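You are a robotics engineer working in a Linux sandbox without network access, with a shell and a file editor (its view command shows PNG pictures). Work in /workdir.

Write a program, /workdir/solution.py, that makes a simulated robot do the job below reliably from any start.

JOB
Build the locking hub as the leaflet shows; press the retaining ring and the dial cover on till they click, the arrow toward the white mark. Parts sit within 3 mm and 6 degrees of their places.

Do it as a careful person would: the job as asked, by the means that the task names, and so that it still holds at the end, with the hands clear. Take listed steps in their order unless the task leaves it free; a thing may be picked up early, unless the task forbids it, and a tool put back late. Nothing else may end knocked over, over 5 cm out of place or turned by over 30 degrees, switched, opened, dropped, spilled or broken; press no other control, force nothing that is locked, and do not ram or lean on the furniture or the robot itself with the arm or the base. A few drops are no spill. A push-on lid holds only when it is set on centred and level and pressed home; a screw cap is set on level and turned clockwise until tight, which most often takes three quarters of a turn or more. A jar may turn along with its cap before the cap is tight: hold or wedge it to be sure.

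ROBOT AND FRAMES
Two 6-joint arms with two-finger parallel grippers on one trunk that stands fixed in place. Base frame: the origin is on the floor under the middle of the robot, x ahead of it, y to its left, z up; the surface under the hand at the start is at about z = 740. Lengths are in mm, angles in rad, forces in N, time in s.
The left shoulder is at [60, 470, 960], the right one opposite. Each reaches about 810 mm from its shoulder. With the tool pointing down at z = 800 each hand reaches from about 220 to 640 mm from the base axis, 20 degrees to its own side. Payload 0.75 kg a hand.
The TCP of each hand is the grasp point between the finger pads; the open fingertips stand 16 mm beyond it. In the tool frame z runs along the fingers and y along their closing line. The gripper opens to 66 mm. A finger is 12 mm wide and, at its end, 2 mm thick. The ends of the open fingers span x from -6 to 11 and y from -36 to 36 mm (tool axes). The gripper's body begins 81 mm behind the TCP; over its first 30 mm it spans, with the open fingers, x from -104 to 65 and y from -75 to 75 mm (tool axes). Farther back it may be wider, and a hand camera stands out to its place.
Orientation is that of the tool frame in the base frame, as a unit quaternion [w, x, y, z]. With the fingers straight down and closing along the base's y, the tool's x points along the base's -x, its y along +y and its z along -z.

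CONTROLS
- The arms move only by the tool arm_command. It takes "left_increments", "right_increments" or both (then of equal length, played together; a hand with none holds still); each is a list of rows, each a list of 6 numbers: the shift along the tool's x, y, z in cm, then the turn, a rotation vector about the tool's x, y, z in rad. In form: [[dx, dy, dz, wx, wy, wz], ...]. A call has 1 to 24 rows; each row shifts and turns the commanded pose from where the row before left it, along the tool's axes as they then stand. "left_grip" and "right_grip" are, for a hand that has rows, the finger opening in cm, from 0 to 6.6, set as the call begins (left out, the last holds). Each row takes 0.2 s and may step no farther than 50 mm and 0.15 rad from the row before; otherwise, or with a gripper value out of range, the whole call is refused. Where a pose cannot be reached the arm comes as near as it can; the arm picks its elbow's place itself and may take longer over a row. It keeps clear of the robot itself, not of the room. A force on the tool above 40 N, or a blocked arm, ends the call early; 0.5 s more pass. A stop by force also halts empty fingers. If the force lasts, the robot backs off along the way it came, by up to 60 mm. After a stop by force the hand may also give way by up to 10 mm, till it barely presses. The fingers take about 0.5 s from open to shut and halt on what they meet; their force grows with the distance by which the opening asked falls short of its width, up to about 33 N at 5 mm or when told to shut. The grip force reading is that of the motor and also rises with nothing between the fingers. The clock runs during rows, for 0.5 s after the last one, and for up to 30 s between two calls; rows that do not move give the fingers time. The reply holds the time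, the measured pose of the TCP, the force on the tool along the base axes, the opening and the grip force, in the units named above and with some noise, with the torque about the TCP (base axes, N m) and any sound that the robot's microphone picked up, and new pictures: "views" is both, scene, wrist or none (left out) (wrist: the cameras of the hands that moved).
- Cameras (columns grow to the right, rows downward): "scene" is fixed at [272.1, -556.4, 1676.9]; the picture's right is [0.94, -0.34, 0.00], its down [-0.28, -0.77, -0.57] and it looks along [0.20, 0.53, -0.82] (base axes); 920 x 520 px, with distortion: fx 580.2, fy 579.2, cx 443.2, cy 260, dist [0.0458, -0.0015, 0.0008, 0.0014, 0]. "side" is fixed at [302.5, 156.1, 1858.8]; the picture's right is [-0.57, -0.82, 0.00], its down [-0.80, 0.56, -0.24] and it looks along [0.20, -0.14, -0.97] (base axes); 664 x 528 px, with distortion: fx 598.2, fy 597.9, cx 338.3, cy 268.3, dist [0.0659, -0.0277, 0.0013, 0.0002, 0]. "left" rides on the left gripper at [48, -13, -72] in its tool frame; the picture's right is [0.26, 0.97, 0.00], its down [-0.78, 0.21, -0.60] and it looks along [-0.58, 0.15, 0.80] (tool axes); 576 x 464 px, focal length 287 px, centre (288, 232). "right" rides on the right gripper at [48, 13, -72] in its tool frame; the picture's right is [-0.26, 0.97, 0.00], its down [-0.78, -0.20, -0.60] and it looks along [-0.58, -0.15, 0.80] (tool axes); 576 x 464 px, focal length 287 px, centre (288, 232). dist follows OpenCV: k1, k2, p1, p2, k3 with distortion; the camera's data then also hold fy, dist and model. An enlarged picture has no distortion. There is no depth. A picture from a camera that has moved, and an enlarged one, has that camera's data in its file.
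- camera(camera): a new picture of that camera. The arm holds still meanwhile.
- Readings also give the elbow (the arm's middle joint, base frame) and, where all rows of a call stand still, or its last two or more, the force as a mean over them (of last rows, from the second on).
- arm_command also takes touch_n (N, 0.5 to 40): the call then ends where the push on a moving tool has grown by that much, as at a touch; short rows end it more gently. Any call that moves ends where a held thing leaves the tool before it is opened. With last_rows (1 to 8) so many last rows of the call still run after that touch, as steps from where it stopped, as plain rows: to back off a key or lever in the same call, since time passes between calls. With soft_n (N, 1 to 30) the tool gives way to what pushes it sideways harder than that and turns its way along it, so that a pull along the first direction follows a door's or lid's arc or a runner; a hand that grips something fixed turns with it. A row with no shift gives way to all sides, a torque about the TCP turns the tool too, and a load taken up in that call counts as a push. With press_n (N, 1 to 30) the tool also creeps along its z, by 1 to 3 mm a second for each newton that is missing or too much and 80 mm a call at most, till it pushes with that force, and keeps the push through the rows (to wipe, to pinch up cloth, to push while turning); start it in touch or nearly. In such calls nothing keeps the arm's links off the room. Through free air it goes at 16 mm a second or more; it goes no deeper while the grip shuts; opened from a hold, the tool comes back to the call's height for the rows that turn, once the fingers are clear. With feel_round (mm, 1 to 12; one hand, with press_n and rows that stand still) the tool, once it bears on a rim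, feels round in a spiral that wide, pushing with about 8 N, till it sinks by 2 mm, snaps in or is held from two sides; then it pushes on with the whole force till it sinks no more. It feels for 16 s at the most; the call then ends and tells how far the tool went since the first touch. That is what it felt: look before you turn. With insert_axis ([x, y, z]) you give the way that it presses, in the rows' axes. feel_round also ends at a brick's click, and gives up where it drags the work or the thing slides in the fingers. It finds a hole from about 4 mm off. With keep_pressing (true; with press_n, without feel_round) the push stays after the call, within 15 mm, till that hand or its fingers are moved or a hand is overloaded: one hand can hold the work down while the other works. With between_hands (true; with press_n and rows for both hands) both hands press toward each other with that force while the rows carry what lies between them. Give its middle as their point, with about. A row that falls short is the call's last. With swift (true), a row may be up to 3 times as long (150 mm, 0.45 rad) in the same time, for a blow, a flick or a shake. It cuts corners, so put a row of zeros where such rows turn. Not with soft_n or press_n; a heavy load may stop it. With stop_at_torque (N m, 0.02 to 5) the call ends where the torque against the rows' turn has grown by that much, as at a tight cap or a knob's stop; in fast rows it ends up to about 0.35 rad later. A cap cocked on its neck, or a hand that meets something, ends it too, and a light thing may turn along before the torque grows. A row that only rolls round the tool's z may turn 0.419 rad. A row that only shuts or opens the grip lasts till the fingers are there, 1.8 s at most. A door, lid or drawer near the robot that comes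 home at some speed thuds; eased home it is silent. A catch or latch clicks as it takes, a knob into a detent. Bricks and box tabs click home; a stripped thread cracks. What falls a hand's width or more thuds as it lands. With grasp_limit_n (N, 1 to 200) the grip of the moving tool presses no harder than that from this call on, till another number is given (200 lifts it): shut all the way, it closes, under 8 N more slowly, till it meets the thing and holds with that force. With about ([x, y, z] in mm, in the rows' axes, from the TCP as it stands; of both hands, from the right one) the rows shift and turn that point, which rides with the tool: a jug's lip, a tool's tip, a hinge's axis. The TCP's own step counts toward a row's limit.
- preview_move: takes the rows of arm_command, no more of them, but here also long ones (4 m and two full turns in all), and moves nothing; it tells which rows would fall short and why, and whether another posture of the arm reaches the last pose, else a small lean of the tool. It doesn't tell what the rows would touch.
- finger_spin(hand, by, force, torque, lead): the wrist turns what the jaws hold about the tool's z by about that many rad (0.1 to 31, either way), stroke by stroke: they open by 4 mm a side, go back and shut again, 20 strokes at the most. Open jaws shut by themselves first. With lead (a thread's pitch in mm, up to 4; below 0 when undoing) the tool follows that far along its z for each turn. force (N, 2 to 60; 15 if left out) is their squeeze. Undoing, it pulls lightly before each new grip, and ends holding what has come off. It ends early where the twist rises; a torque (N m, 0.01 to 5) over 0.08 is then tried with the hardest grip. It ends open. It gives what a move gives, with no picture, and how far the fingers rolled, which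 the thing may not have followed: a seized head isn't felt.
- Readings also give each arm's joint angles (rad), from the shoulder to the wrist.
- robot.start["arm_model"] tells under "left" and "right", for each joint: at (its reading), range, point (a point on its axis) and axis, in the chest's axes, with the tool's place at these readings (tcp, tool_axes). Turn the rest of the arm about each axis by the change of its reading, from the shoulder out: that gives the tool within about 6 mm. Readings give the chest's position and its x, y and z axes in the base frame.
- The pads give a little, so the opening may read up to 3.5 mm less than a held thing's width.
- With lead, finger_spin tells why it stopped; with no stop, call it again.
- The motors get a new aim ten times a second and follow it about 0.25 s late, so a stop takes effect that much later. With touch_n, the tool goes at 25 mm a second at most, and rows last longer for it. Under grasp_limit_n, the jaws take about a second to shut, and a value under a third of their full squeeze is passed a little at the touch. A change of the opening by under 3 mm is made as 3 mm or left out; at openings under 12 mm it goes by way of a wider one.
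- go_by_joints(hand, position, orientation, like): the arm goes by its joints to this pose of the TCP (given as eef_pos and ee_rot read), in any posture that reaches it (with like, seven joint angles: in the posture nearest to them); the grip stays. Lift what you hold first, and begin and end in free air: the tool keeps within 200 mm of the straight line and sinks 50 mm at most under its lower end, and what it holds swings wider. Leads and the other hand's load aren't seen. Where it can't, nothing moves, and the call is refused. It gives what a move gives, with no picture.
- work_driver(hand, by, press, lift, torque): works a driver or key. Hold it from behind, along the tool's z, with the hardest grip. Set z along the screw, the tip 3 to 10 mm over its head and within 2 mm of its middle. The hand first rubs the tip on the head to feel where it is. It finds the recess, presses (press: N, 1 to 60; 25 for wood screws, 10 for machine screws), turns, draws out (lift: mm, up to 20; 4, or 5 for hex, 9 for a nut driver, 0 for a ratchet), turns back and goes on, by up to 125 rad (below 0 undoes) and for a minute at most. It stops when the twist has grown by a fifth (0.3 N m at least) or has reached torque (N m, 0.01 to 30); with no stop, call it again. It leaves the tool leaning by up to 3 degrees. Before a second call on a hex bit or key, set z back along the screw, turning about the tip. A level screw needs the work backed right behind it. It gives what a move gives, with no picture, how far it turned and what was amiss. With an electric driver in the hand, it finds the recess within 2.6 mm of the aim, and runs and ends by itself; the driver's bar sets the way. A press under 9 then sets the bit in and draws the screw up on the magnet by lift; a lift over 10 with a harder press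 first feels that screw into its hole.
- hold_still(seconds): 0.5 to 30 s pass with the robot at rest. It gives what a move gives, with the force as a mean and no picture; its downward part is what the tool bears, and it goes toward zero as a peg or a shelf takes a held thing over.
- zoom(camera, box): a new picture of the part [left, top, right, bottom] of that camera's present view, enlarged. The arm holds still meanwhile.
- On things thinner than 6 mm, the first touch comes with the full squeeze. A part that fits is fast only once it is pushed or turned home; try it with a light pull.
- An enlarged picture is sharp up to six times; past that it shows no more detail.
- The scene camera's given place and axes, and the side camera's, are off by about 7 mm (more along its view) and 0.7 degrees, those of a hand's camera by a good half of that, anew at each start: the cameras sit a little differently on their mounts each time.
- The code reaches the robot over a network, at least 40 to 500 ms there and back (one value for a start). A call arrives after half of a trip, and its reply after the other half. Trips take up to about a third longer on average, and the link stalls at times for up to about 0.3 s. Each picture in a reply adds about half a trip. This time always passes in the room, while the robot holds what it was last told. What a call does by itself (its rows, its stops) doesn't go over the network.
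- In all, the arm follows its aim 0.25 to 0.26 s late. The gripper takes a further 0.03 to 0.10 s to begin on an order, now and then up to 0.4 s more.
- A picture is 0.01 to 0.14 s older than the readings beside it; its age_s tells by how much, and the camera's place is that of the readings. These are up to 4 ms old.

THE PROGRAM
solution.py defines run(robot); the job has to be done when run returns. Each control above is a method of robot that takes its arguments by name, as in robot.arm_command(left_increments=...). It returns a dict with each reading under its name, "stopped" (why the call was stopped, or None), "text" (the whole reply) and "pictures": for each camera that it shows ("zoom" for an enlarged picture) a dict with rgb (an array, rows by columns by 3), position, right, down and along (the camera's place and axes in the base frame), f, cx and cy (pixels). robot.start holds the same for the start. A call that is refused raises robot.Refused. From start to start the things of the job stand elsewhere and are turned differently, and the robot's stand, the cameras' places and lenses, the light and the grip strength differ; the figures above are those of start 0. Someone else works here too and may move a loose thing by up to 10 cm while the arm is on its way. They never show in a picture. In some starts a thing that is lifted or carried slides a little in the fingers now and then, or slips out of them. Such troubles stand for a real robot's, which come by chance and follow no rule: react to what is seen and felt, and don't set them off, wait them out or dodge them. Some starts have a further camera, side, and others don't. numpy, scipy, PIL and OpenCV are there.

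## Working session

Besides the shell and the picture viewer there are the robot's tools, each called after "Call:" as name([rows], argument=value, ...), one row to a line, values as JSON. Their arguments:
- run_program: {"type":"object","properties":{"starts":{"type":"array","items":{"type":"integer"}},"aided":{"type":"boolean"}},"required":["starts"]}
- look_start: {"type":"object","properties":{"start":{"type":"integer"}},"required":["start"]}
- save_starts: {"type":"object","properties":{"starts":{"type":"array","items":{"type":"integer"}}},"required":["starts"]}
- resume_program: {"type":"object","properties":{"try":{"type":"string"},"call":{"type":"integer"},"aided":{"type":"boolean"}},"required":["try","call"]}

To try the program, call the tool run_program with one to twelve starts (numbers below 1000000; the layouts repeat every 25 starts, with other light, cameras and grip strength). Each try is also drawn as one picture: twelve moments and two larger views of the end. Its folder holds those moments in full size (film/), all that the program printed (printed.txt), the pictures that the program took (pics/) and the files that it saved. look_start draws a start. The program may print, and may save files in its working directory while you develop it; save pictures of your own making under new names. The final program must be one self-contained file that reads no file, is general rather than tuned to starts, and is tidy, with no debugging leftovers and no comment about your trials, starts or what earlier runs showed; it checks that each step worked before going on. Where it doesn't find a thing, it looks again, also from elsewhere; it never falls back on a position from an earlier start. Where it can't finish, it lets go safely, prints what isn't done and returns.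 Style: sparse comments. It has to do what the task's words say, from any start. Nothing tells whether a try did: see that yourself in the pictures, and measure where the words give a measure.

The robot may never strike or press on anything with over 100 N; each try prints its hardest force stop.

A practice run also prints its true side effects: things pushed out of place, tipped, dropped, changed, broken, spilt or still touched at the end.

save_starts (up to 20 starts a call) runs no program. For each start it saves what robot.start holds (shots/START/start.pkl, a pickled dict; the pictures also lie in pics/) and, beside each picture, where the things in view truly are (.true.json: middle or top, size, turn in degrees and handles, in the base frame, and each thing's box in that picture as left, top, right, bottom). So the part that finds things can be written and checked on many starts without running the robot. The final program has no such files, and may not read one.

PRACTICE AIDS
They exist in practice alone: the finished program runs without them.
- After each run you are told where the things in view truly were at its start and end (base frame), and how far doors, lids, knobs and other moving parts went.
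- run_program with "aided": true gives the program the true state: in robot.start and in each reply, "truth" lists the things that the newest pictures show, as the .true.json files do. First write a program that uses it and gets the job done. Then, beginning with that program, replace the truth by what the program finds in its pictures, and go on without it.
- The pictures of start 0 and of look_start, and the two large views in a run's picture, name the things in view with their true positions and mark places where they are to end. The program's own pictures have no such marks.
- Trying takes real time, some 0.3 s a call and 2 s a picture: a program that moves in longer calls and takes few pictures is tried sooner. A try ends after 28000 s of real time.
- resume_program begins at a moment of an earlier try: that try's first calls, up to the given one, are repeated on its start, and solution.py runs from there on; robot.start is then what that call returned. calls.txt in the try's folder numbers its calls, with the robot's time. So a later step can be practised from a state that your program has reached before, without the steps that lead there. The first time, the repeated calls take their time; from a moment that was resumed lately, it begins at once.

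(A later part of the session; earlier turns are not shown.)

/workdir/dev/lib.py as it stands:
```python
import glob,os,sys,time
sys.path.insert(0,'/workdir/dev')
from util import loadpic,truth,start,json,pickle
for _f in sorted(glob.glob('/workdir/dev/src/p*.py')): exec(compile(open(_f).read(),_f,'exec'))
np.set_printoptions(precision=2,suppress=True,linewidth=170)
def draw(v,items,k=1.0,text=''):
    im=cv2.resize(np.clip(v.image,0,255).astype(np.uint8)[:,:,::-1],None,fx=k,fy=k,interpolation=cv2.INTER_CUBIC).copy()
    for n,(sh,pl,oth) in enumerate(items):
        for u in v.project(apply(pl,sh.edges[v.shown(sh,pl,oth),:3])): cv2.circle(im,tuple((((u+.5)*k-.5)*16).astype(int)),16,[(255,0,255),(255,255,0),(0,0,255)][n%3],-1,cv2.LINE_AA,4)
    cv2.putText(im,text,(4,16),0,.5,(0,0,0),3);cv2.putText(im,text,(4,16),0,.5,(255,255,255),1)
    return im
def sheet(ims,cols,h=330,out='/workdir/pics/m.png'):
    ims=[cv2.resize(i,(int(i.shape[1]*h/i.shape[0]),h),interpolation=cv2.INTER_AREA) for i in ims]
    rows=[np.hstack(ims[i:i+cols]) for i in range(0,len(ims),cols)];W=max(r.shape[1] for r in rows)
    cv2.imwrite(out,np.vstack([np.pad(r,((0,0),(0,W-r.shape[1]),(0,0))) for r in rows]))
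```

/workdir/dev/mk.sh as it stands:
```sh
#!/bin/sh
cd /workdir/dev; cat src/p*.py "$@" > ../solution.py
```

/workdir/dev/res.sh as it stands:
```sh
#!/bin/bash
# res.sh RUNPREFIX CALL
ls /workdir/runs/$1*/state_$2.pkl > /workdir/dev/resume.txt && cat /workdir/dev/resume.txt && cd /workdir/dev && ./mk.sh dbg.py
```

```bash
cd /workdir/dev; cat src/p3.py src/p4.py
```

```text
FINGER_EDGES = Shape([np.vstack([stroke(finger(side, 66, 0)[k], finger(side, 66, 27)[k], 16) for k in (0, 3)]
                                + [stroke(finger(side, 66, 0)[0], finger(side, 66, 0)[2], 12)]) for side in (-1, 1)],
                     [(0, 0, 0, 0, -99, -99)])
BODY = [(x, y, z) for x in np.linspace(-104, 65, 7) for y in np.linspace(-75, 75, 7) for z in (-81, -111)]
BODY += [(56, y, -66) for y in (-24, 0, 24)]


@lru_cache(None)
def gripper_points(width):
    """Points on the gripper's body and, close together, on its fingers."""
    points = list(BODY)
    for side in (-1, 1):
        for depth in (0, 5, 10, 16, 23, 31, 40, 50, 60, 70):
            corners = np.array(finger(side, width, depth))
            for u in np.linspace(0, 1, 2 + depth // 20):
                inner, outer = corners[:2] + u * (corners[2:] - corners[:2])
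                points += list(np.linspace(inner, outer, 2 + depth // 30))
    return np.array(points)


class Hand(Arm):
    """An arm with its camera. The hand is turned from its read pose by the sag, which is learnt from level things."""

    def __init__(self, robot, side):
        super().__init__(robot, side)
        self.sag = np.eye(4)
        self.lens = View(robot.start['pictures'][side], inv(self.tool))
        self.table = table_colour(robot.start['pictures'][side])
        self.mount = None
        self.held = None

    @property
    def at(self):
        return self.turned(self.tool, self.sag)

    def bearing(self, m):
        """The upright frame at a pose whose x points away from the shoulder."""
        d = m[:3, 3] - self.shoulder
        return pose(m[:3, 3], (0, 0, np.arctan2(d[1], d[0])))

    def turned(self, m, turn):
        frame = self.bearing(m)
        return frame @ turn @ inv(frame) @ m

    def correction(self):
        return self.at @ pose((0, 0, 0) if self.mount is None else self.mount) @ inv(self.tool)

    def look(self, points=None):
        """A new view from the hand's camera, enlarged to the given points."""
        if points is None:
            picture = self.robot.camera(camera=self.side)['pictures'][self.side]
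        else:
            box = self.lens.box(apply(inv(self.correction() @ self.tool), points))
            picture = self.robot.zoom(camera=self.side, box=box)['pictures']['zoom']
        if self.mount is None:
            self.calibrate(picture)
        view = View(picture, self.correction(), self.table)
        view.mask_fingers(self.at, self.width)
        return view

    def overlooks(self, place):
        """Whether the camera looks steeply enough onto a top face to measure it."""
        x, y, z = apply(inv(place) @ self.at, self.lens.eye)
        return z > 0.28 * np.hypot(x, y)

    def calibrate(self, picture):
        """Finds where the camera sits on its mount from the outline of the open fingers."""
        view = View(picture, inv(self.tool))
        view.image = np.dstack([3 * np.clip(view.image.max(2), 25, 75)] * 3)
        fits = [view.refine(FINGER_EDGES, pose(shift), (5, 5, 5, 0, 0, 0), (8, 6, 4, 3, 2, 1, 0.7, 0.7))
                for shift in [(0, 0, 0), (4, 0, 3), (-4, 0, -3), (0, 4, 0), (0, -4, 0)]]
        best = max(fits, key=lambda m: view.score(FINGER_EDGES, m))
        if self.width > 65 and view.score(FINGER_EDGES, best) > 0.6:
            self.mount = -best[:3, 3]

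    def level_by(self, place, view):
        """Takes a thing that was seen as truly level, corrects the sag, and returns its corrected place."""
        centre = pose(self.at[:3, 3])
        turn = centre @ pose(turn=np.cross(place[:3, 2], UP)) @ inv(centre)
        self.sag = inv(self.bearing(centre)) @ turn @ self.bearing(centre) @ self.sag
        view.camera = turn @ view.camera
        return turn @ place

    def send(self, aims, **options):
        super().send(aims, **options)
        part, grip = self.held or (None, None)
        if part and self.width < max(part.span(inv(grip)) - 6, 1):
            self.release(part.span(inv(grip)) + 4)
            part.place = None
            raise Again(f'the {part.name} is not in the fingers')

    def release(self, opening):
        (part, grip), self.held = self.held, None
        part.place = part.let_go = self.at @ grip
        self.grip(opening)

    def aimed(self, goal):
        return self.turned(goal, self.sag.T)

    def move(self, *goals, **options):
        self.line(*[self.within_reach(self.aimed(goal)) for goal in goals], **options)

    def offset(self, goal):
        return self.aimed(goal)[:3, 3] - self.tool[:3, 3]

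    def descend(self, goal, gate=None, within=0.9, firm=6.0):
        """Steers down onto a goal, passing a gate height over it only when in line; false if something stopped it."""
        behind = 0
        for _ in range(50):
            error = self.offset(goal)
            height, off = -error[2], norm(error[:2])
            if height < (0.4 if gate else 1.5):
                return True
            down = np.clip(0.8 * height, 1.2, 3)
            if gate and off > within and gate - 0.5 < height < gate + 4:
                down, within = 0, within + 0.1
            self.steer(0.6 * error[:2] * (off > 0.4), down)
            sunk = height + self.offset(goal)[2]
            behind = max(0, behind + down - sunk - 0.2)
            if self.reply['stopped'] or behind > 1 and sunk < 1.2 and self.force[2] > firm:
                break
        return False

    def rise(self, height):
        top = raised(self.at, height)
        self.move(raised(self.at, min(12, height / 2)), top, step=10)
        for _ in range(3):
            if self.offset(top)[2] > 12 and not self.reply['stopped']:
                self.move(top, step=10)


LEANS = np.array([-44, -37, -29, -20, -10, 0, 8, 14, 19, 24, 29, 34, 39]) * DEG
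FAR_LEANS = np.r_[LEANS, np.array([43, 47, 51, 55, 59, 63, 67]) * DEG]
ANY_WAY = np.arange(0, 360, 15) * DEG
ACROSS_RAILS = np.array([-10, 0, 10, 170, 180, 190]) * DEG
STAND = 175.0


class Part:
    """A part, how it is gripped, and the heights of its top face over the hub's rim as it goes in."""

    def __init__(self, name, shape, width, depth, entry, release, seat, ways=ANY_WAY, turns=ANY_WAY, handle=0.0,
                 length=None, push=None, clicks=False):
        self.name, self.shape = name, shape
        self.width, self.length, self.depth, self.handle = width, length, depth, handle
        self.entry, self.release, self.seat, self.push, self.clicks = entry, release, seat, push, clicks
        self.ways, self.turns = ways, turns
        self.place, self.let_go, self.missed, self.doubted = None, None, [], []
        inner, outer = shape.tubes[0, 2:4]
        self.wall = outer - inner + 30 / max(inner, 1)
        # A grasp is centred or straddles the wall; the clutch ring is too wide for the first kind.
        self.offsets = [] if width is None else [0]
        if inner > 0:
            self.offsets += [-(inner + outer) / 2, (inner + outer) / 2]

    def straddles(self, grasp):
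        return abs(grasp[:3, 3] @ grasp[:3, 1]) > 9

    def span(self, grasp):
        if self.straddles(grasp):
            return self.wall
        return self.length if self.length and abs(grasp[0, 1]) > 0.7 else self.width

    def opening(self, grasp):
        return min(66, self.span(grasp) + (14 if self.straddles(grasp) else 18))

    def grasp(self, way, lean, offset=0.0):
        """The hand's pose in the part's frame."""
        hand = pose(turn=(0, np.pi - lean, 0))
        face = apply(hand, [(x, 0, 16 - t) for t in np.arange(0, 20, 0.25)
                            for x in np.linspace(-1.45 - 0.326 * t, 8.1 + 0.2 * t, 20)])
        lowest, depth = face[:, 2].min(), min(self.depth, 6) if offset else self.depth
        middle = face[face[:, 2] < lowest + depth, 0].mean()
        return spin(way) @ pose((-middle, offset, self.handle - depth - lowest)) @ hand


def sixths(phase):
    return (np.arange(0, 360, 60) + phase) * DEG


def make_parts():
    return [
        Part('thrust washer', WASHER, 54, 4.0, entry=7.5, release=-3, seat=-30),
        Part('drive gear', GEAR, 51, 11, entry=29.5, release=5, seat=-3, ways=ANY_WAY[1::2], turns=sixths(30), push=36),
        Part('retaining ring', RING, 40, 4.4, entry=8.5, release=4.7, seat=2, push=31, clicks=True),
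        Part('return spring', RETURN_SPRING, 63, 6.5, entry=14, release=3, seat=-20.5),
        Part('clutch ring', CLUTCH, None, 6, entry=12, release=8.5, seat=-6.5, ways=sixths(0), turns=sixths(30),
             push=58),
        Part('cam cup', CUP, 24, 8, entry=16, release=10, seat=9, handle=10),
        Part('dial spring', DIAL_SPRING, 30, 7, entry=31, release=22, seat=20.3, push=26),
        Part('dial cover', COVER, 13, 10.5, entry=43, release=29.5, seat=27.3, ways=ANY_WAY[::6], turns=(0,), handle=18,
             length=54, push=0, clicks=True),
    ]


def clearance(points, posts):
    """The least distance from points to upright posts (x, y, radius, top)."""
    low, high = points.min(0) - 25, points.max(0) + 25
    outside = norm(posts[:, :2] - np.clip(posts[:, :2], low[:2], high[:2]), axis=1)
    near = posts[(posts[:, 3] > low[2]) & (outside < posts[:, 2])]
    beside = np.hypot(points[:, :1] - near[:, 0], points[:, 1:2] - near[:, 1]) - near[:, 2]
    above = points[:, 2:] - near[:, 3]
    return np.where(np.minimum(beside, above) > 0, np.hypot(beside, above), np.maximum(beside, above)).min(initial=99)


def strain(hand, goal):
    """A cost for the arm's posture at a pose and a little above it."""
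    goal = hand.aimed(goal)
    _, shoulder, _, forearm, pitch, roll = hand.inverse(goal)
    bend = hand.inverse(raised(goal, 20))[2]
    if shoulder > -0.165 or bend < 0.25 or not 0.1 < pitch < 2.1 or abs(forearm) > 2.3 or abs(roll) > 2.75:
        return 100
    lean = np.pi - tilt(goal)
    grazing = np.clip(lean - 0.5, 0, 0.25) * (goal[2, 0] < 0)
    near_limits = np.maximum([(shoulder + 0.27) / 0.025, (0.75 - bend) / 0.16, (0.45 - pitch) / 0.12], 0)
    return (np.r_[near_limits, grazing / 0.1, forearm, roll / 1.5, lean / 0.45] ** 2).sum()


class Planner:
    """Chooses grasps and paths among the things on the table."""

    def __init__(self, hands, parts):
        self.hands, self.parts = hands, parts
        self.hub = None
        self.board = np.zeros((0, 4))

    def others(self, part):
        return [other for other in self.parts if other is not part and other.place is not None]

    def posts(self, without=None):
        """What stands on the table, as upright posts."""
        if self.hub is None:
            return np.array([(500, 0, 900, TABLE + 110)])
        x, y, z = self.hub[:3, 3]
        inside = without is not None and without.place is not None and norm((without.place - self.hub)[:2, 3]) < 40
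        posts = [(x, y, 13 if inside else 50, z + 4), (x, y, 97, z - 55)]
        posts += [(x + u, y + v, 6, z) for u, v in around(44, 24)]
        posts += [(*apply(self.hub, (u, v, 0))[:2], 7, z - 23) for u, v in STUDS]
        posts += [(*apply(self.hub, (u, v, 0))[:2], 22, z - 76) for u in (-86, -60, 60, 86) for v in (-86, -60, 60, 86)]
        for part in self.others(without):
            posts += [(*apply(part.place, (u, v, 0))[:2], r, part.place[2, 3] + top + r * np.sin(tilt(part.place)))
                      for u, v, _, r, _, top in part.shape.tubes]
        return np.vstack([posts, self.board])

    def cost(self, hand, goal, width, posts):
        cost = strain(hand, goal)
        if cost < 100:
            points = apply(goal, gripper_points(width))
            cost += (max(0, 9 - clearance(points, posts)) / 2.5) ** 2
            cost += (max(0, TABLE + 12 - points[:len(BODY), 2].min()) / 3) ** 2
            cost += (max(0, STAND - points[:, 0].min()) / 8) ** 2
        return cost

    def picks(self, hand, part, place, posts, leans, offsets):
        """The grasps of a part that a hand can take, with their costs."""
        found = []
        for base in (part.grasp(0, lean, offset) for lean in leans for offset in offsets):
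            for way in part.ways:
                grasp = spin(way) @ base
                closing = (place @ grasp)[:3, 1]
                cost = self.cost(hand, place @ grasp, part.opening(grasp), posts) + (closing[2] / 0.15) ** 2
                spare = part.straddles(grasp) and part.width is not None
                cost += 18 * spare + 2 * (part.span(grasp) == part.length)
                if place is part.place:
                    cost += sum(4 * (abs(closing @ missed) > 0.95) + 8 * (not spare) for missed in part.missed)
                if cost < 100:
                    found.append((cost, grasp))
        return sorted(found, key=lambda pick: pick[0])

    def best_turn(self, part, grasp):
        """The cost and the turn of the easiest way to set a grasped part in."""
        over = raised(self.hub, part.entry)
        return min((strain(self.hands['right'], over @ spin(turn) @ grasp), turn) for turn in part.turns)

    def direct(self, part, place, posts):
        """The cost and the grasp of the best way to take a part from a place straight into the hub."""
        best = 200.0, None
        for cost, grasp in self.picks(self.hands['right'], part, place, posts, LEANS, part.offsets[:1]):
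            if cost < best[0]:
                best = min(best, (cost + self.best_turn(part, grasp)[0], grasp), key=lambda way: way[0])
        return best

    def free_spots(self, part, posts):
        """Places on the table with room for a part: some that suit both hands, and some that suit the right one."""
        spots = []
        for x in range(300, 640, 20):
            for y in range(-480, 200, 20):
                room = (np.hypot(posts[:, 0] - x, posts[:, 1] - y) - posts[:, 2]).min() - part.shape.radius
                left, right = (norm(hand.shoulder[:2] - (x, y)) for hand in self.hands.values())
                if room > 15:
                    cost = max(0, 60 - room) / 10 + abs(right - 530) / 25 + max(0, 380 - x) / 50
                    spots.append((cost, max(0, left - 560) / 25, x, y))
        chosen = []
        for key in (lambda spot: spot[0] + spot[1], lambda spot: spot[0]):
            count = len(chosen) + 5
            for spot in sorted(spots, key=key):
                if len(chosen) < count and all(norm(np.subtract(spot[2:], other)) > 45 for other in chosen):
                    chosen.append(spot[2:])
        return chosen

    def plan(self, part):
        """The hand and grasp to take a part with, and a place to set it down at first if it can't go in from there."""
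        posts = self.posts(part)
        cost, grasp = self.direct(part, part.place, posts)
        best = cost, self.hands['right'], grasp, None
        if cost < 9:
            return best[1:]
        if cost >= 100:
            best = 300, self.hands['left' if part.place[1, 3] > 0 else 'right'], None, None
        picks = [(cost, hand, grasp) for hand in self.hands.values()
                 for cost, grasp in self.picks(hand, part, part.place, posts, FAR_LEANS, part.offsets)[:8]]
        period = np.diff(part.turns)[0] if len(part.turns) > 1 else 2 * np.pi
        for x, y in self.free_spots(part, posts):
            for turn in np.arange(0, period - 0.01, 15 * DEG):
                spot = pose((x, y, TABLE + part.shape.height), (0, 0, turn))
                onward = 3 + norm((spot - part.place)[:2, 3]) / 150 + self.direct(part, spot, posts)[0]
                for cost, hand, grasp in picks:
                    for again in part.turns:
                        if onward + cost < best[0]:
                            put = self.cost(hand, spot @ spin(again) @ grasp, part.opening(grasp), posts)
                            if max(onward, put) < 100 and onward + cost + put < best[0]:
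                                best = onward + cost + put, hand, grasp, spot @ spin(again)
        return best[1:]

    def travel(self, hand, *goals):
        """Takes a hand over everything to the first goal and straight on through the others."""
        points = gripper_points(round(hand.width))
        part, grip = hand.held or (None, None)
        if part:
            points = np.vstack([points, part.shape.hull(grip)])
        posts = np.vstack([self.posts(part), (*hand.shoulder[:2], 2000, TABLE)])
        goals = [hand.within_reach(hand.aimed(goal)) for goal in goals]
        for height in np.arange(min(hand.tool[2, 3], goals[0][2, 3]), 1060, 15):
            start, end = (hand.within_reach(raised(m, max(0, height - m[2, 3]))) for m in (hand.tool, goals[0]))
            a, b = hand.inverse(start), hand.inverse(end)
            count = int(max(abs(b - a)[:3].max() / 0.06, abs(b - a).sum() / 0.14)) + 1
            across = [a + (b - a) * i / count for i in range(count + 1)]
            if min(clearance(apply(hand.forward(q)[0], points), posts) for q in across) > 18:
                break
        path = hand.straight(hand.tool, start) + across[1:]
        hand.follow(path + [q for m, n in zip([end] + goals, goals) for q in hand.straight(m, n, 20)])
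        if hand.reply['stopped']:
            raise Again('the arm was stopped on its way')
```

```bash
cd /workdir/dev; cat src/p5.py
```

```text
FIELDS = [(x, y) for x in (370, 630) for y in (-440, -100, 240)]
RETRIES = [(0, 0, 0), (0, 0, 0), (0.8, 0, 1.5), (-0.8, 0, -1.5), (0, 0.8, -1.5), (0, -0.8, 1.5)]
EASIEST_FIRST = (COVER, RETURN_SPRING, WASHER, RING, DIAL_SPRING, CUP, CLUTCH, GEAR)
SWINGS = (0, 0.5, -0.5)
SLANTS = [(0, 0, 0)] + [(x, y, 0) for x, y in around(0.45, 6)]


class Scout(Planner):
    """Finds the hub and the parts."""

    def __init__(self, robot):
        super().__init__({side: Hand(robot, side) for side in ('left', 'right')}, make_parts())
        self.robot, self.right = robot, self.hands['right']
        self.done = []
        self.camera_errors = {}
        self.hub_sag = np.eye(4)

    def park(self, hand, aside=-0.1):
        home = hand.facing(hand.shoulder + (230, aside * hand.shoulder[1], 30), 0)
        if norm(hand.offset(home)) > 40:
            self.travel(hand, home)

    def use(self, hand):
        for other in self.hands.values():
            if other is not hand:
                self.park(other)

    def peer(self, hand, at, distance, swing=0.0):
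        """Brings the open hand to where its camera looks down on a point."""
        lean = np.interp(norm(at[:2] - hand.shoulder[:2]), (400, 750), (-5 * DEG, 25 * DEG))
        self.use(hand)
        self.travel(hand, hand.facing(at, lean, swing) @ pose((12, 0, -distance)))
        if hand.width < 65:
            hand.grip(66)

    def fixed_views(self):
        """Views of the table from the fixed cameras, each with the middle of the field that it covers."""
        cameras = [name for name in ('side', 'scene') if name in self.robot.start['pictures']]
        for aside in (-0.1, 0.35):
            for hand in self.hands.values():
                self.park(hand, aside)
            for name in cameras:
                whole = self.robot.start['pictures'][name]
                error, table, views = pose(self.camera_errors.get(name, (0, 0, 0))), table_colour(whole), []
                for x, y in FIELDS:
                    corners = [(x + u, y + v, TABLE + z) for u in (-170, 170) for v in (-210, 210) for z in (0, 50)]
                    picture = self.robot.zoom(camera=name, box=View(whole).box(corners))['pictures']['zoom']
                    views.append((View(picture, error, table), (x, y)))
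                yield name, views

    def sweep(self, near=None):
        """Views of the table from the hands' cameras, row by row or outward from a place."""
        fields = [(x, y) for y in range(-520, 400, 150) for x in (360, 510, 660)]
        for x, y in fields if near is None else sorted(fields, key=lambda field: norm(near[:2, 3] - field)):
            hand = self.hands['left' if y > 0 else 'right']
            self.peer(hand, np.array([x - 60, y, TABLE]), 190)
            yield None, [(hand.look(), (x, y))]

    def genuine(self, view, shape, place):
        """Whether a find is the thing itself, and neither its picture on the leaflet nor something like it."""
        if shape is CUP:
            face = view.colours(place, np.vstack([circle(radius, 0)[:, :3] for radius in (17, 22, 27)])).sum(1)
            if len(face) < 20 or np.percentile(face, 12) < 0.45 * np.percentile(face, 70):
                return False
        if shape is HUB or abs(apply(inv(self.hub), place[:3, 3])[:2]).max() < 125:
            return True
        if place[2, 3] < TABLE + shape.height - 20 or view.bare_share(shape, place) < 0.28:
            return False
        if shape in (RING, DIAL_SPRING):
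            ring, spring = (view.locate(like, place, 6, (8, 8, 8, 0.12))[0] for like in (RING, DIAL_SPRING))
            return (ring > spring - 0.07) == (shape is RING)
        return True

    def spot(self, shape, height, views, taken=(), doubted=()):
        """The place of a shape in some views, if it shows there."""
        leads = [(fit, view, guess) for view, field in views
                 for fit, guess in view.scan(shape, np.r_[field, height], (150, 190))
                 if all(norm(guess[:2, 3] - place[:2, 3]) > radius for place, radius in taken)]
        best = 0.4 if shape.period else 0.53, None
        for _, view, guess in sorted(leads, key=lambda lead: -lead[0] / (1 + (lead[2][0, 3] > 720)))[:20]:
            score, place = view.locate(shape, guess, 10, (5, 5, 3, 0.12))
            score -= 0.12 * sum(norm((place - other)[:2, 3]) < 20 for other in doubted)
            if score > best[0] and view.has_colour(shape, place) and self.genuine(view, shape, place):
                best = score, place
            if best[0] > (0.55 if shape.period else 0.68):
                break
        return best[1]

    def rummage(self, part, view, field):
        """The place of a fallen part in a view, at any slant and on whatever it has come to lie."""
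        shape, best = part.shape, (0.64, None)
        supports = np.vstack([self.posts(part), (*field, 2000, TABLE)])
        for slant in SLANTS:
            for height in range(5, 100 if norm(self.hub[:2, 3] - field) < 220 else 30, 20):
                guess = pose((*field, TABLE + shape.height + height), slant)
                score, place = view.locate(shape, guess, 125, (10, 10, 10, 0.2))
                score -= 0.12 * sum(norm((place - other)[:2, 3]) < 20 for other in part.doubted)
                if score > best[0] and clearance(shape.hull(place), supports) < 15:
                    if view.has_colour(shape, place) and self.genuine(view, shape, place):
                        best = score, place
        return best[1]

    def survey(self, outlooks, wanted):
        """Looks for all that has no known place, until the wanted parts are found."""
        for camera, views in outlooks:
            if self.hub is None or camera and camera not in self.camera_errors:
                self.anchor(camera, views)
            if self.hub is None:
                continue
            for part in sorted(self.parts, key=lambda part: EASIEST_FIRST.index(part.shape)):
                if part.place is None:
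                    taken = [(self.hub, 75)] + [(other.place, other.shape.radius) for other in self.others(part)]
                    height = TABLE + part.shape.height + (12 if part.shape.height < 6 else 3)
                    part.place = self.spot(part.shape, height, views, taken, part.doubted)
            if camera:
                self.map_board(views)
            if all(part.place is not None for part in wanted):
                return

    def find(self, part):
        self.survey(self.fixed_views(), [part])
        if part.place is None and part.let_go is None:
            self.survey(self.sweep(), [part])
        if part.place is None:
            for _, views in self.sweep(part.let_go):
                part.place = self.rummage(part, *views[0])
                if part.place is not None:
                    return
            raise Failed(f'the {part.name} was not found')

    def anchor(self, camera, views):
        """Finds the hub, and by it the error of a fixed camera."""
        seen = self.spot(HUB, TABLE + 90, views)
        if seen is not None and self.hub is None:
            self.measure_hub(seen)
        if seen is not None and self.hub is not None and camera:
            self.camera_errors[camera] = (*(self.hub - seen)[:2, 3], 0)
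            for view, _ in views:
                view.camera = pose(self.camera_errors[camera]) @ view.camera

    def map_board(self, views):
        posts = {tuple(post) for post in self.board}
        for view, field in views:
            image, known = view.plan(np.r_[field, TABLE + 10], (150, 180), 15)
            cells = np.argwhere(known & view.is_board(image))
            posts |= {(*(field + 15 * (cell - (10, 12))), 11, TABLE + 10) for cell in cells}
        self.board = np.array(sorted(posts)).reshape(-1, 4)

    def measure_hub(self, guess):
        """Finds the hub and its white mark from close by. The hub's x axis points at the mark."""
        hand = self.right
        for swing in SWINGS:
            self.peer(hand, guess[:3, 3] - (12, 0, 0), 110, swing)
            view = hand.look()
            score, place = view.locate(HUB, level(guess), 60, (15, 15, 15, 0.1), heights=(0, 8, -8))
            if score > 0.55:
                guess = hand.level_by(place, view)
                marked = max((guess @ spin(turn) for turn in sixths(0)), key=lambda m: whiteness(view, m))
                if whiteness(view, marked) > 25:
                    self.hub, self.hub_sag = marked, hand.sag
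                    return

    def stack(self):
        return [(part.shape, part.place) for part in self.done]

    def see_hub(self, view, hidden_by=(), least=0.45):
        """Measures the hub anew if enough of it is in sight."""
        shape = COVERED_HUB if any(other is COVER for other, _ in hidden_by) else STUDDED_HUB
        score, place = view.locate(shape, self.hub, 12, (5, 5, 5, 0.03), [*hidden_by, *self.stack()], turn=0.05)
        if score > least:
            self.hub = self.right.level_by(place, view)
            self.hub_sag = self.right.sag
        return score > least

    def seated(self, part):
        return self.hub @ pose((0, 0, part.seat), (0, 0, part.turns[0]))

    def see(self, hand, part, reach, turn=None):
        """Measures a part where it lies."""
        if not hand.overlooks(part.place):
            return
        view = hand.look(part.shape.hull(part.place, reach))
        afresh, wide = turn is None, reach > 20
        x, y, z = apply(inv(part.place), view.eye)
        tilt_shows = afresh or np.hypot(x, y) > 0.4 * z
        spread = (12, 12, 12, 0.12 * tilt_shows) if wide else (4, 4, 4, 0.04 * tilt_shows)
        score, place = view.locate(part.shape, part.place, reach, spread, turn=turn,
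                                   heights=(0, 8, -8) if wide else (0,))
        likely = not afresh or ((score > 0.72 or view.has_colour(part.shape, place))
                                and self.genuine(view, part.shape, place))
        crowded = any(norm((other.place - place)[:3, 3]) < 25 for other in self.others(part))
        if score < (0.64 if crowded and afresh else 0.5) or not likely:
            part.doubted += [part.place] * afresh
            part.place = None
            raise Again(f'the {part.name} is not where it was')
        if part.shape is COVER and afresh:
            place = view.locate(DIAL, place, 2, (0.3, 0.3, 0.3, 0.002))[1]
        place = hand.level_by(place, view) if tilt(place) < (7 if wide else 3) * DEG else place
        if part.shape in (WASHER, RING) and afresh:
            score, rails = view.locate(RAILS, raised(place, -part.shape.height), 3, (1, 1, 0.5, 0.005),
                                       [(part.shape, place)])
            part.ways = ACROSS_RAILS if score > 0.3 else ANY_WAY
            place = place @ spin(heading(inv(place) @ rails))
        part.place = place

    def see_neighbours(self, hand, part):
        for other in self.others(part):
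            gap = norm((other.place - part.place)[:2, 3]) - other.shape.radius - part.shape.radius
            if other not in self.done and gap < 45:
                view = hand.look(other.shape.hull(other.place, 20))
                score, place = view.locate(other.shape, other.place, 20, (8, 8, 8, 0.1), [(part.shape, part.place)])
                other.place = place if score > 0.55 else other.place

    def see_held(self, hand, view):
        part, grip = hand.held
        others = [(HUB, self.hub)] + self.stack()
        score, place = view.locate(part.shape, hand.at @ grip, 4, (2, 2, 2, 0.05), others, turn=0.06)
        if score < 0.6:
            for angle in (0, -0.2, 0.2, -0.4, 0.4):
                pivoted = hand.at @ pose((0, 0, 12), (0, angle, 0)) @ pose((0, 0, -12)) @ grip
                rival, there = view.locate(part.shape, pivoted, 10, (4, 4, 4, 0.1), others, turn=0.3)
                if rival - 0.12 > score:
                    score, place = rival - 0.12, there
        if score < 0.4:
            raise Again(f'the {part.name} has slipped')
        hand.held = part, inv(hand.at) @ place

    def see_seat(self, part):
        """Where a part lies in the hub, relative to its seat; None if it isn't seen there."""
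        hand, part.place = self.right, None
        for swing in SWINGS:
            self.peer(hand, self.hub[:3, 3], 70 + max(0, part.seat), swing)
            view = hand.look((STUDDED_HUB if part.shape is COVER else HUB).hull(self.hub, 15))
            if not self.see_hub(view, [(part.shape, self.seated(part))]):
                continue
            others, best = [(HUB, self.hub)] + self.stack(), 0.55
            for height in np.arange(0, part.entry - part.seat + 6, 5):
                guess = raised(self.seated(part), height)
                score, place = view.locate(part.shape, guess, 8, (3, 3, 3, 0.08), others, turn=0.1)
                if score > best and self.genuine(view, part.shape, place):
                    best, part.place = score, place
                if best > 0.7:
                    break
            if part.place is not None:
                return inv(self.seated(part)) @ part.place


class Job(Scout):
    def approach(self, part):
        """Looks at a part and brings a hand over it; gives the plan for it."""
        hand = self.plan(part)[0]
        self.peer(hand, part.place[:3, 3], 100)
        self.see(hand, part, 50)
        self.see_neighbours(hand, part)
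        for _ in range(3):
            hand, grasp, spot = self.plan(part)
            if grasp is None:
                raise Failed(f'the {part.name} is out of reach')
            self.use(hand)
            if part.shape is COVER and spot is None:
                # The cover will hide the hub, so that is measured first in the same posture.
                self.travel(hand, raised(self.hub, part.entry + 10) @ grasp)
                self.see_hub(hand.look(STUDDED_HUB.hull(self.hub)))
            expected = strain(hand, part.place @ grasp)
            back = np.interp(grasp[2, 0], (-0.8, -0.5), (45, 0))
            self.travel(hand, raised(part.place @ grasp, part.depth + 34 - back / 3) @ pose((0, 0, -back)))
            hand.grip(part.opening(grasp))
            self.see(hand, part, 30, 0.2)
            if strain(hand, part.place @ grasp) < expected + 8:
                break
        return hand, grasp, spot

    def pick(self, hand, part, grasp):
        def goal(height):
            return raised(part.place @ grasp, height)

        for _ in range(3):
            hand.move(goal(part.depth + 15))
            if hand.descend(goal(part.depth + 7)):
                self.see(hand, part, 7, 0.05)
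                hand.descend(goal(0), part.depth, 0.6 if part.span(grasp) > 60 else 1.0)
                self.see(hand, part, 4, 0.05)
            too_high = -hand.offset(goal(0))[2]
            if too_high > -3.3:
                break
        if too_high < (6 if part.shape.height < 6 else 4):
            hand.held = part, inv(hand.at) @ part.place
            hand.grip(0)
            if hand.width > 1 and abs(hand.width + 1.5 - part.span(grasp)) < 3.5:
                hand.rise(30)
                if hand.overlooks(hand.at @ hand.held[1]):
                    self.see_held(hand, hand.look(part.shape.hull(hand.at @ hand.held[1], 8)))
                return
            hand.release(part.opening(grasp))
        part.missed.append(hand.at[:3, 1])
        raise Again(f'the {part.name} was not gripped well')

    def put_down(self, hand, spot):
        part, grip = hand.held
        self.travel(hand, raised(spot, 40) @ inv(grip), raised(spot, 15) @ inv(grip))
        hand.descend(raised(spot, -20) @ inv(grip), firm=5)
        height = (hand.at @ grip - spot)[2, 3]
        if height > (12 if hand.overlooks(hand.at @ grip) else 22):
            self.board = np.vstack([self.board, (*spot[:2, 3], part.shape.radius, TABLE + height)])
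            raise Again(f'there is no room for the {part.name}')
        hand.release(part.opening(inv(grip)))
        hand.rise(35)
        part.place, part.missed = level(part.place), []
        part.ways = ANY_WAY if part.ways is ACROSS_RAILS else part.ways

    def set_aside(self, hand):
        part, grip = hand.held
        posts = self.posts(part)
        spots = [pose((x, y, TABLE + part.shape.height), (0, 0, turn))
                 for x, y in self.free_spots(part, posts) for turn in ANY_WAY]
        self.put_down(hand, min(spots, key=lambda spot: self.cost(hand, spot @ inv(grip), 66, posts)))

    def fetch(self, part):
        """Ends with the part in the right hand, held so that it can go in."""
        for _ in range(4):
            hand, grasp, spot = self.approach(part)
            self.pick(hand, part, grasp)
            if spot is None:
                return
            self.put_down(hand, spot)
        raise Again(f'the {part.name} was not brought to the hub')

    def watch(self):
        """Measures the hub and the held part in one picture; gives the part's pose in the hub's frame."""
        hand = self.right
        part, grip = hand.held
        covering = part.shape is COVER
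        hub = circle(100, -40) if covering else circle(55, 0)
        view = hand.look(np.vstack([apply(self.hub, hub[:, :3]), part.shape.hull(hand.at @ grip, 5)]))
        self.see_held(hand, view)
        self.see_hub(view, [(part.shape, hand.at @ hand.held[1])], 0.68 if covering else 0.45)
        return inv(self.hub) @ hand.at @ hand.held[1]

    def insert(self, part):
        hand = self.right
        turn = self.best_turn(part, inv(hand.held[1]))[1]
        hand.sag = self.hub_sag
        shift = np.eye(4)

        def goal(height):
            return self.hub @ pose((0, 0, height), (0, 0, turn)) @ shift @ inv(hand.held[1])

        self.travel(hand, goal(part.entry + 34))
        for x, y, twist in RETRIES:
            shift = pose((x, y, 0), (0, 0, twist * DEG))
            self.watch()
            if strain(hand, goal(part.entry)) > 40:
                break
            for _ in range(2):
                hand.move(goal(part.entry + 16))
                hand.descend(goal(part.entry + 7))
                self.watch()
                if norm(rotvec(inv(hand.at) @ goal(0))) < 2 * DEG:
                    break
            hand.descend(goal(part.release), part.entry - part.release, firm=7.5)
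            now = self.watch()
            if now[2, 3] < part.release + 3 and tilt(now) < 8 * DEG:
                if part.shape is COVER:
                    self.press()
                hand.release(hand.width + 6)
                return hand.rise(35)
            hand.rise(part.entry + 30 - now[2, 3])
        raise Again(f'the {part.name} does not go in')

    def push(self, part):
        """Presses a part down with the fingertips."""
        hand = self.right
        hand.grip(part.push)
        over = raised(self.hub, part.handle)
        grasp = min((part.grasp(way, lean) for way in ANY_WAY for lean in LEANS[LEANS >= 0]),
                    key=lambda g: strain(hand, raised(over, part.seat) @ g))
        tips = apply(grasp, [(x, 0, 16) for x in (-1.45, 8.1)])
        grasp = pose(-tips[tips[:, 2].argmin()]) @ grasp
        self.travel(hand, raised(over, max(0, (part.place - self.hub)[2, 3]) + 22) @ grasp)
        if part.shape is not COVER:
            self.see_hub(hand.look(HUB.hull(self.hub, 15)), [(part.shape, part.place)])
        hand.descend(raised(self.hub, part.handle + part.seat - 4) @ grasp, 10, firm=8)
        if part.clicks:
            self.press()
        hand.rise(35)

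    def press(self):
        hand = self.right
        for force in (10, 15, 20, 24, 28, 31, 34, 35):
            if hand.clicked or hand.reply['stopped']:
                break
            hand.press(force)

    def is_home(self, part):
        """Checks a part that is in the hub, and pushes it down if it sits too high."""
        if part.shape is RING and part.place is not None and not self.right.clicked:
            self.push(part)
        for pushes in range(3):
            off = self.see_seat(part)
            if off is None or norm(off[:2, 3]) > 5:
                return False
            last = pushes == 2 or part.push is None
            level_with_seat = abs(off[2, 3]) < (3 if last else 2) and tilt(off) < (6 if last else 3) * DEG
            if level_with_seat and (self.right.clicked or not part.clicks):
                if part.shape is COVER and abs(heading(off)) > 6 * DEG:
                    raise Failed('the arrow does not point at the white mark')
                part.place = self.seated(part)
                return True
            if last:
                return False
            self.push(part)

    def recover(self):
        for hand in self.hands.values():
            if hand.tool[2, 3] < TABLE + 170:
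                hand.rise(40)
            if hand.held:
                self.set_aside(hand)

    def fit(self, part):
        self.right.clicked = False
        for attempt in range(10):
            try:
                if attempt:
                    self.recover()
                if part.place is None and part.let_go is not None and norm((part.let_go - self.hub)[:2, 3]) < 80:
                    if self.is_home(part):
                        return
                if part.place is None:
                    self.find(part)
                self.fetch(part)
                self.insert(part)
                if self.is_home(part):
                    return
                print(f'Trying again: the {part.name} is not home.')
            except Again as trouble:
                print(f'Trying again: {trouble}.')
        raise Failed(f'the {part.name} could not be fitted')

    def build(self):
        self.survey(self.fixed_views(), self.parts)
        if self.hub is None:
            self.survey(self.sweep(), self.parts)
        if self.hub is None:
            raise Failed('the hub and its white mark were not found')
        for part in self.parts[len(self.done):]:
            self.fit(part)
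            self.done.append(part)

    def withdraw(self):
        """Sets down what is held and takes the hands away."""
        for _ in range(3):
            try:
                self.recover()
                for hand in self.hands.values():
                    self.park(hand)
                return
            except (Again, self.robot.Refused) as trouble:
                print(f'While withdrawing: {trouble}.')


def whiteness(view, hub):
    """How much the white mark stands out on the hub's rim and side where this pose has it."""
    stripes = [[(r, 0, 0) for r in range(42, 48)]]
    if apply(inv(hub), view.eye)[0] > 60:
        stripes.append([(50, 0, -z) for z in range(3, 22, 2)])
    total = 0
    for stripe in stripes:
        colours = [view.colours(hub @ spin(angle), stripe) for angle in (0, 0.17, -0.17)]
        if min(map(len, colours)) > 2:
            middle, left, right = (np.median(c.min(1)) for c in colours)
            total += middle - max(left, right)
    return total


def run(robot):
    job = Job(robot)
    try:
        job.build()
    except (Failed, Again, robot.Refused) as trouble:
        print(f'Stopped: {trouble}. Not fitted:', ', '.join(part.name for part in job.parts[len(job.done):]))
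    job.withdraw()
```

```bash
cd /workdir/dev; cat dbg.py st.py vis.py t20.py verb.py; ls /workdir/runs | tail -30
```

```text
import pickle,functools,time,os,traceback
np.set_printoptions(precision=2,suppress=True,linewidth=170)
_VIS=[];_S={'n':0,'job':None,'calls':0}
_NAMES={id(v):k for k,v in list(globals().items()) if isinstance(v,Shape)}
def _log(*a):
    with open('log.txt','a') as f: print(*a,file=f)
_loc=View.locate
def _locate(self,shape,guess,reach,spread,others=(),**k):
    t=time.time();s,m=_loc(self,shape,guess,reach,spread,others,**k)
    if not hasattr(self,'png'): self.png=cv2.imencode('.jpg',self.image.astype(np.uint8),[1,98,cv2.IMWRITE_JPEG_SAMPLING_FACTOR,cv2.IMWRITE_JPEG_SAMPLING_FACTOR_444])[1]
    d={a:b for a,b in self.__dict__.items() if a not in('image','clear','cache')};d['clear']=np.packbits(self.clear)
    with open('vis.pkl','ab') as f: pickle.dump(dict(view=d,shape=_NAMES[id(shape)],guess=guess,reach=reach,spread=spread,others=[(_NAMES[id(a)],b) for a,b in others],k=k,score=s,place=m,call=_S['calls']),f)
    if 'mute' in _S: _S['mute'].append('%.2f'%s);_S['n']+=1;return s,m
    _log('   v%d %s r%g %.2f'%(_S['n'],_NAMES[id(shape)],reach,s),m[:3,3].round(1),'d',(m-guess)[:3,3].round(1),'tilt',(m[:2,2]/DEG).round(1),'yaw %.1f %.1fs'%(heading(m)/DEG,time.time()-t));_S['n']+=1
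    return s,m
View.locate=_locate
def _wrap(cls,name,post=None):
    f=getattr(cls,name)
    def g(self,*a,**k):
        if post is None: _log('%d'%_S['calls'],name,*[getattr(x,'name',getattr(x,'side','')) for x in a])
        c=_S['calls'];r=f(self,*a,**k)
        if post: _log('  %d'%_S['calls'],name,'(%d)'%(_S['calls']-c),post(self,r,*a))
        return r
    setattr(cls,name,g)
def _pose(m): return '%s tilt %s yaw %.1f'%(m[:3,3].round(1),(m[:2,2]/DEG).round(1),heading(m)/DEG)
_wrap(Job,'see_seat',lambda s,r,p:'None' if r is None else _pose(r))
_print=print
def print(*a,**k):
    _print(*a,**k)
    if not k: _log(_S['calls'],'PRINT',*a)
for _n in ('pick','put_down','insert','push','recover','survey','fit','find','withdraw'):
    if hasattr(Job,_n): _wrap(Job,_n)
def _surv(s,r,*a):
    if s.hub is None: return 'no hub'
    T=s.robot.truth;return 'hub %s board %d '%(s.hub[:3,3].round(),len(s.board))+' '.join('%s %s'%(p.name.split()[0],None if p.place is None else (p.place[:2,3]-(T[p.name]['centre'][:2] if p.name in T else 0)).round()) for p in s.parts)
_wrap(Job,'survey',_surv)
_spot=Scout.spot
def _sp(s,*a):
    _S['mute']=[];r=_spot(s,*a);m=_S.pop('mute');_S.setdefault('sp',[]).append('%s %s'%(_NAMES[id(a[0])],'/'.join(m)))
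    return r
Scout.spot=_sp
_rum=Scout.rummage
def _ru(s,*a):
    _S['mute']=[];r=_rum(s,*a);m=_S.pop('mute');_log('  %d rummage'%_S['calls'],_S['n'],a[2],sorted(m)[-4:],None if r is None else _pose(r))
    return r
Scout.rummage=_ru
_mb=Scout.map_board
def _mbb(s,v): _mb(s,v);_log('  spot',_S['n'],*_S.pop('sp',[]))
Scout.map_board=_mbb
def _watch(s,r):
    p=s.right.held[0];t=s.robot.truth.get(p.name)
    if t:
        m=s.hub@r;sh=p.shape;c=apply(m,(0,0,(sh.tubes[:,5].max()-sh.height)/2));ray=c-apply(s.right.at,(48,13,-72))
        with open('bias.txt','a') as f: print(p.name.replace(' ','_'),*(c-s.hub[:3,3]).round(2),*t['centre'],*ray.round(1),file=f)
    return _pose(r)
_wrap(Job,'watch',_watch)
_wrap(Planner,'plan',lambda s,r,p:'None' if r[1] is None else '%s lean %.0f q %s spot %s'%(r[0].side+' wall'*int(p.straddles(r[1])),np.arccos(-r[1][2,2])/DEG,r[0].inverse(r[0].aimed(p.place@r[1])),None if r[2] is None else r[2][:2,3]))
_wrap(Hand,'calibrate',lambda s,r,*a:s.mount)
_TR=[]
_de=Hand.descend;_st=Arm.steer
def _descend(s,g,*a,**k):
    _S['g']=g;_TR[:]=['%.1f,%.1f,%.0f'%tuple(-s.offset(g))];_S['quiet']=1;r=_de(s,g,*a,**k);_S['quiet']=0
    _log('  %d descend'%_S['calls'],r,' '.join(_TR));s.robot.flush();return r
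def _steer(s,*a):
    _st(s,*a);_TR.append('%.1f,%.1f,%.0f'%tuple(-s.offset(_S['g']))+('(F%.0f)'%s.force[2] if s.force[2]>4.5 else ''))
Hand.descend=_descend;Arm.steer=_steer
_wrap(Arm,'press',lambda s,r,f:'%s F %s at %s %s'%(f,s.mean_force(),s.tool[:3,3],s.reply['stopped']))
_wrap(Arm,'grip',lambda s,r,w:'%.0f -> %.1f'%(w,s.width))
class _Robot:
    def __init__(s,r): s.r=r;s.start=r.start;s.Refused=r.Refused;s.now={};s.truth={t['name']:t for t in _things(r.start)}
    def flush(s):
        for t in s.now.values():
            o=s.truth.get(t['name']);k=lambda t:(t.get('centre',t.get('middle')),t.get('yaw'),t.get('tilt'))
            if o and k(o)!=k(t): _log('      T',t['name'],*k(t))
            s.truth[t['name']]=t
    def __getattr__(s,n):
        def f(**k):
            _S['calls']+=1;r=getattr(s.r,n)(**k)
            for l in r['text'].split('\n'):
                if any(w in l for w in('sound','click','thud','heard','stopped in','fell short','left the','short')): _log('  %d !!'%_S['calls'],l[:230])
            s.now.update({t['name']:t for t in _things(r)})
            if not _S.get('quiet'): s.flush()
            return r
        return f
def _things(r):
    t=r.get('truth') or []
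    return t.get('things',[]) if isinstance(t,dict) else t
def _save(job):
    r=job.right.reply if job.right.reply['time_s']>=job.hands['left'].reply['time_s'] else job.hands['left'].reply
    J={k:v for k,v in job.__dict__.items() if k not in('robot','right','hands','parts','done','survey')}
    d=dict(v2=1,J=J,done=len(job.done),calls=_S['calls'],parts=[(p.place,p.ways is ACROSS_RAILS) for p in job.parts],start=job.robot.start,
           hands={s:{k:v for k,v in h.__dict__.items() if k in('aim','sag','mount')} for s,h in job.hands.items()})
    pickle.dump(d,open('state_%d.pkl'%_S['calls'],'wb'))
_fit=Job.fit
def _fit2(s,p):
    if p is s.parts[len(s.done)]: _save(s)
    return _fit(s,p)
Job.fit=_fit2
_init=Scout.__init__
def _init2(s,robot):
    d=_S.get('state')
    if d is None: return _init(s,robot)
    now=robot.start;robot.start=d['start'];_init(s,robot);s.__dict__.update(d['J']);s.done=s.parts[:d['done']];_S['calls']=d['calls']
    for p,(m,r) in zip(s.parts,d['parts']):
        p.place=m
        if r: p.ways=ACROSS_RAILS
    for k,h in s.hands.items():
        h.read(now);h.__dict__.update(d['hands'][k])
        if _CFG.get('lost'): h.aim=h.q.copy()
        if not d.get('v2'): F=pose(turn=(0,np.pi-0.3,0));h.sag=F@h.sag@F.T;s.hub_sag=F@s.hub_sag@F.T if k=='right' else s.hub_sag
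    if _CFG.get('lost'): p=s.parts[d['done']];p.place=None;p.let_go=s.right.at
    sv=s.survey
    def once(*a): s.survey=sv
    s.survey=once
Scout.__init__=_init2
import json
_CFG=json.load(open('/workdir/dev/cfg.json'))
_run=run
def run(robot):
    if _CFG.get('noside'): robot.start['pictures'].pop('side',None)
    if _CFG.get('exec'): exec(open('/workdir/dev/'+_CFG['exec']).read(),globals())
    if robot.start['time_s']>0: _S['state']=pickle.load(open(open('/workdir/dev/resume.txt').read().strip(),'rb'))
    try: _run(_Robot(robot))
    except Exception: _log(traceback.format_exc());print(traceback.format_exc()[-400:])
from lib import *
import pickle
class FR:
    def __init__(s,st): s.start=st
def job(run,call):
    d=pickle.load(open(glob.glob(f'/workdir/runs/{run}*/state_{call}.pkl')[0],'rb'))
    s=Job(FR(d['start']));s.__dict__.update(d['J']);s.done=s.parts[:d['done']]
    for p,(m,r) in zip(s.parts,d['parts']):
        p.place=m
        if r: p.ways=ACROSS_RAILS
    for k,h in s.hands.items(): h.__dict__.update(d['hands'][k])
    return s
from lib import *
def load(run):
    L=[];f=open(glob.glob(f'/workdir/runs/{run}*/vis.pkl')[0],'rb')
    while True:
        try: L.append(pickle.load(f))
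        except EOFError: return L
def view(r):
    v=View.__new__(View);v.__dict__.update(r['view']);v.image=cv2.imdecode(v.png,1).astype(np.float32);v.cache={}
    v.clear=np.unpackbits(v.clear)[:v.image.shape[0]*v.image.shape[1]].reshape(v.image.shape[:2]);return v
def oth(r): return [(globals()[a],b) for a,b in r['others']]
def show(r,n,place=None):
    return draw(view(r),[(globals()[r['shape']],r['place'] if place is None else place,oth(r))],text='%s %s %.2f'%(n,r['shape'],r['score']))
if __name__=='__main__':
    L=load(sys.argv[1]);ids=[]
    for a in sys.argv[2:]:
        ids+=list(range(int(a.split(':')[0]),int(a.split(':')[1])+1)) if ':' in a else [int(a)]
    ids=[i for i in ids if i<len(L)]
    sheet([show(L[i],i) for i in ids],min(4,len(ids)) if len(ids)>6 else min(3,len(ids)),320 if len(ids)>6 else 440)
from st import *
import vis
L=vis.load('052_start109');s=job('052_start109',80);p=s.parts[1];p.place=L[36]['place'];posts=s.posts(p);print(s.hub[:3,3],p.place[:3,3])
for h in s.hands.values():
  for cost,g in s.picks(h,p,p.place,posts,FAR_LEANS,[0,-19.2,19.2])[:7]:
    G=p.place@g;w=p.opening(g)
    print(h.side,'%.1f'%cost,'W' if p.straddles(g) else ' ','lean %.0f az %.0f'%(np.arccos(-G[2,2])/DEG,np.arctan2(G[1,2],G[0,2])/DEG),'near' if G[2,0]<0 else 'far',h.inverse(h.aimed(G)),'clear %.1f'%clearance(apply(G,gripper_points(round(w))),posts))
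_send=Arm.send
def _vs(s,aims,*a,**k):
    q0=s.q.copy()
    try: _send(s,aims,*a,**k)
    finally:
        if not _S.get('quiet') and len(aims)>1: _log('     send',s.side,len(aims),'q0',q0,'aim0',np.array(aims[0]),'aimN',np.array(aims[-1]),'\n        q',np.array(s.reply[s.side+'_joint angles']),'at',s.tool[:3,3],'F',s.force,s.reply['stopped'])
Arm.send=_vs
_fit3=Job.fit
def _one(s,p):
    _fit3(s,p)
    if _CFG.get('one'): raise Failed('test ends')
Job.fit=_one
043_start3
044_start14
045_start20
045_start21
045_start22
045_start23
045_start24
046_start20
047_start20
048_start23
049_start112
049_start115
049_start116
049_start120
049_start121
049_start123
050_start123
051_start114
052_start100
052_start101
052_start102
052_start103
052_start104
052_start105
052_start106
052_start107
052_start108
052_start109
052_start110
052_start111
```

```bash
cd /workdir/dev; ./res.sh 052_start109 80; /usr/bin/env python3 vis.py 052_start102 79:84
```

```text
/workdir/runs/052_start109/state_80.pkl
```

Call:
resume_program(try="052_start109", call=80, aided=true)

```text
start 109: the program ran to its end; ended at 800 s after 387 calls; force stops 0; side effects: none; picture: runs/053_start109/film.png
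truly, at the start (base frame, mm): thrust washer middle [438.0, 170.0, 762.0], turned -76.0 degrees; drive gear middle [579.0, -28.0, 758.0], turned 123.0 degrees; return spring middle [388.0, -114.0, 747.0], turned 100.0 degrees; dial spring middle [407.0, -199.0, 746.0], turned -136.0 degrees; clutch ring middle [548.0, -384.0, 746.0], turned 79.0 degrees; cam cup middle [410.0, -404.0, 753.0], turned -91.0 degrees; retaining ring middle [460.0, 83.0, 762.0], turned -76.0 degrees; dial cover middle [538.0, -538.0, 766.0], turned 111.0 degrees; parts board middle [502.0, 140.0, 750.0], turned -76.0 degrees
truly, at the end (base frame, mm): thrust washer middle [560.0, -150.0, 797.0], turned -139.0 degrees; drive gear middle [560.0, -150.0, 812.0], turned -30.0 degrees; return spring middle [560.0, -150.0, 802.0], turned 84.0 degrees; dial spring middle [559.0, -150.0, 843.0], turned -150.0 degrees; clutch ring middle [560.0, -150.0, 815.0], turned 90.0 degrees; cam cup middle [560.0, -150.0, 834.0], turned -89.0 degrees; retaining ring middle [560.0, -150.0, 828.0], turned -165.0 degrees; dial cover middle [560.0, -150.0, 848.0], turned -90.0 degrees; parts board middle [502.0, 140.0, 750.0], turned -76.0 degrees
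Trying again: the drive gear was not gripped well.
```

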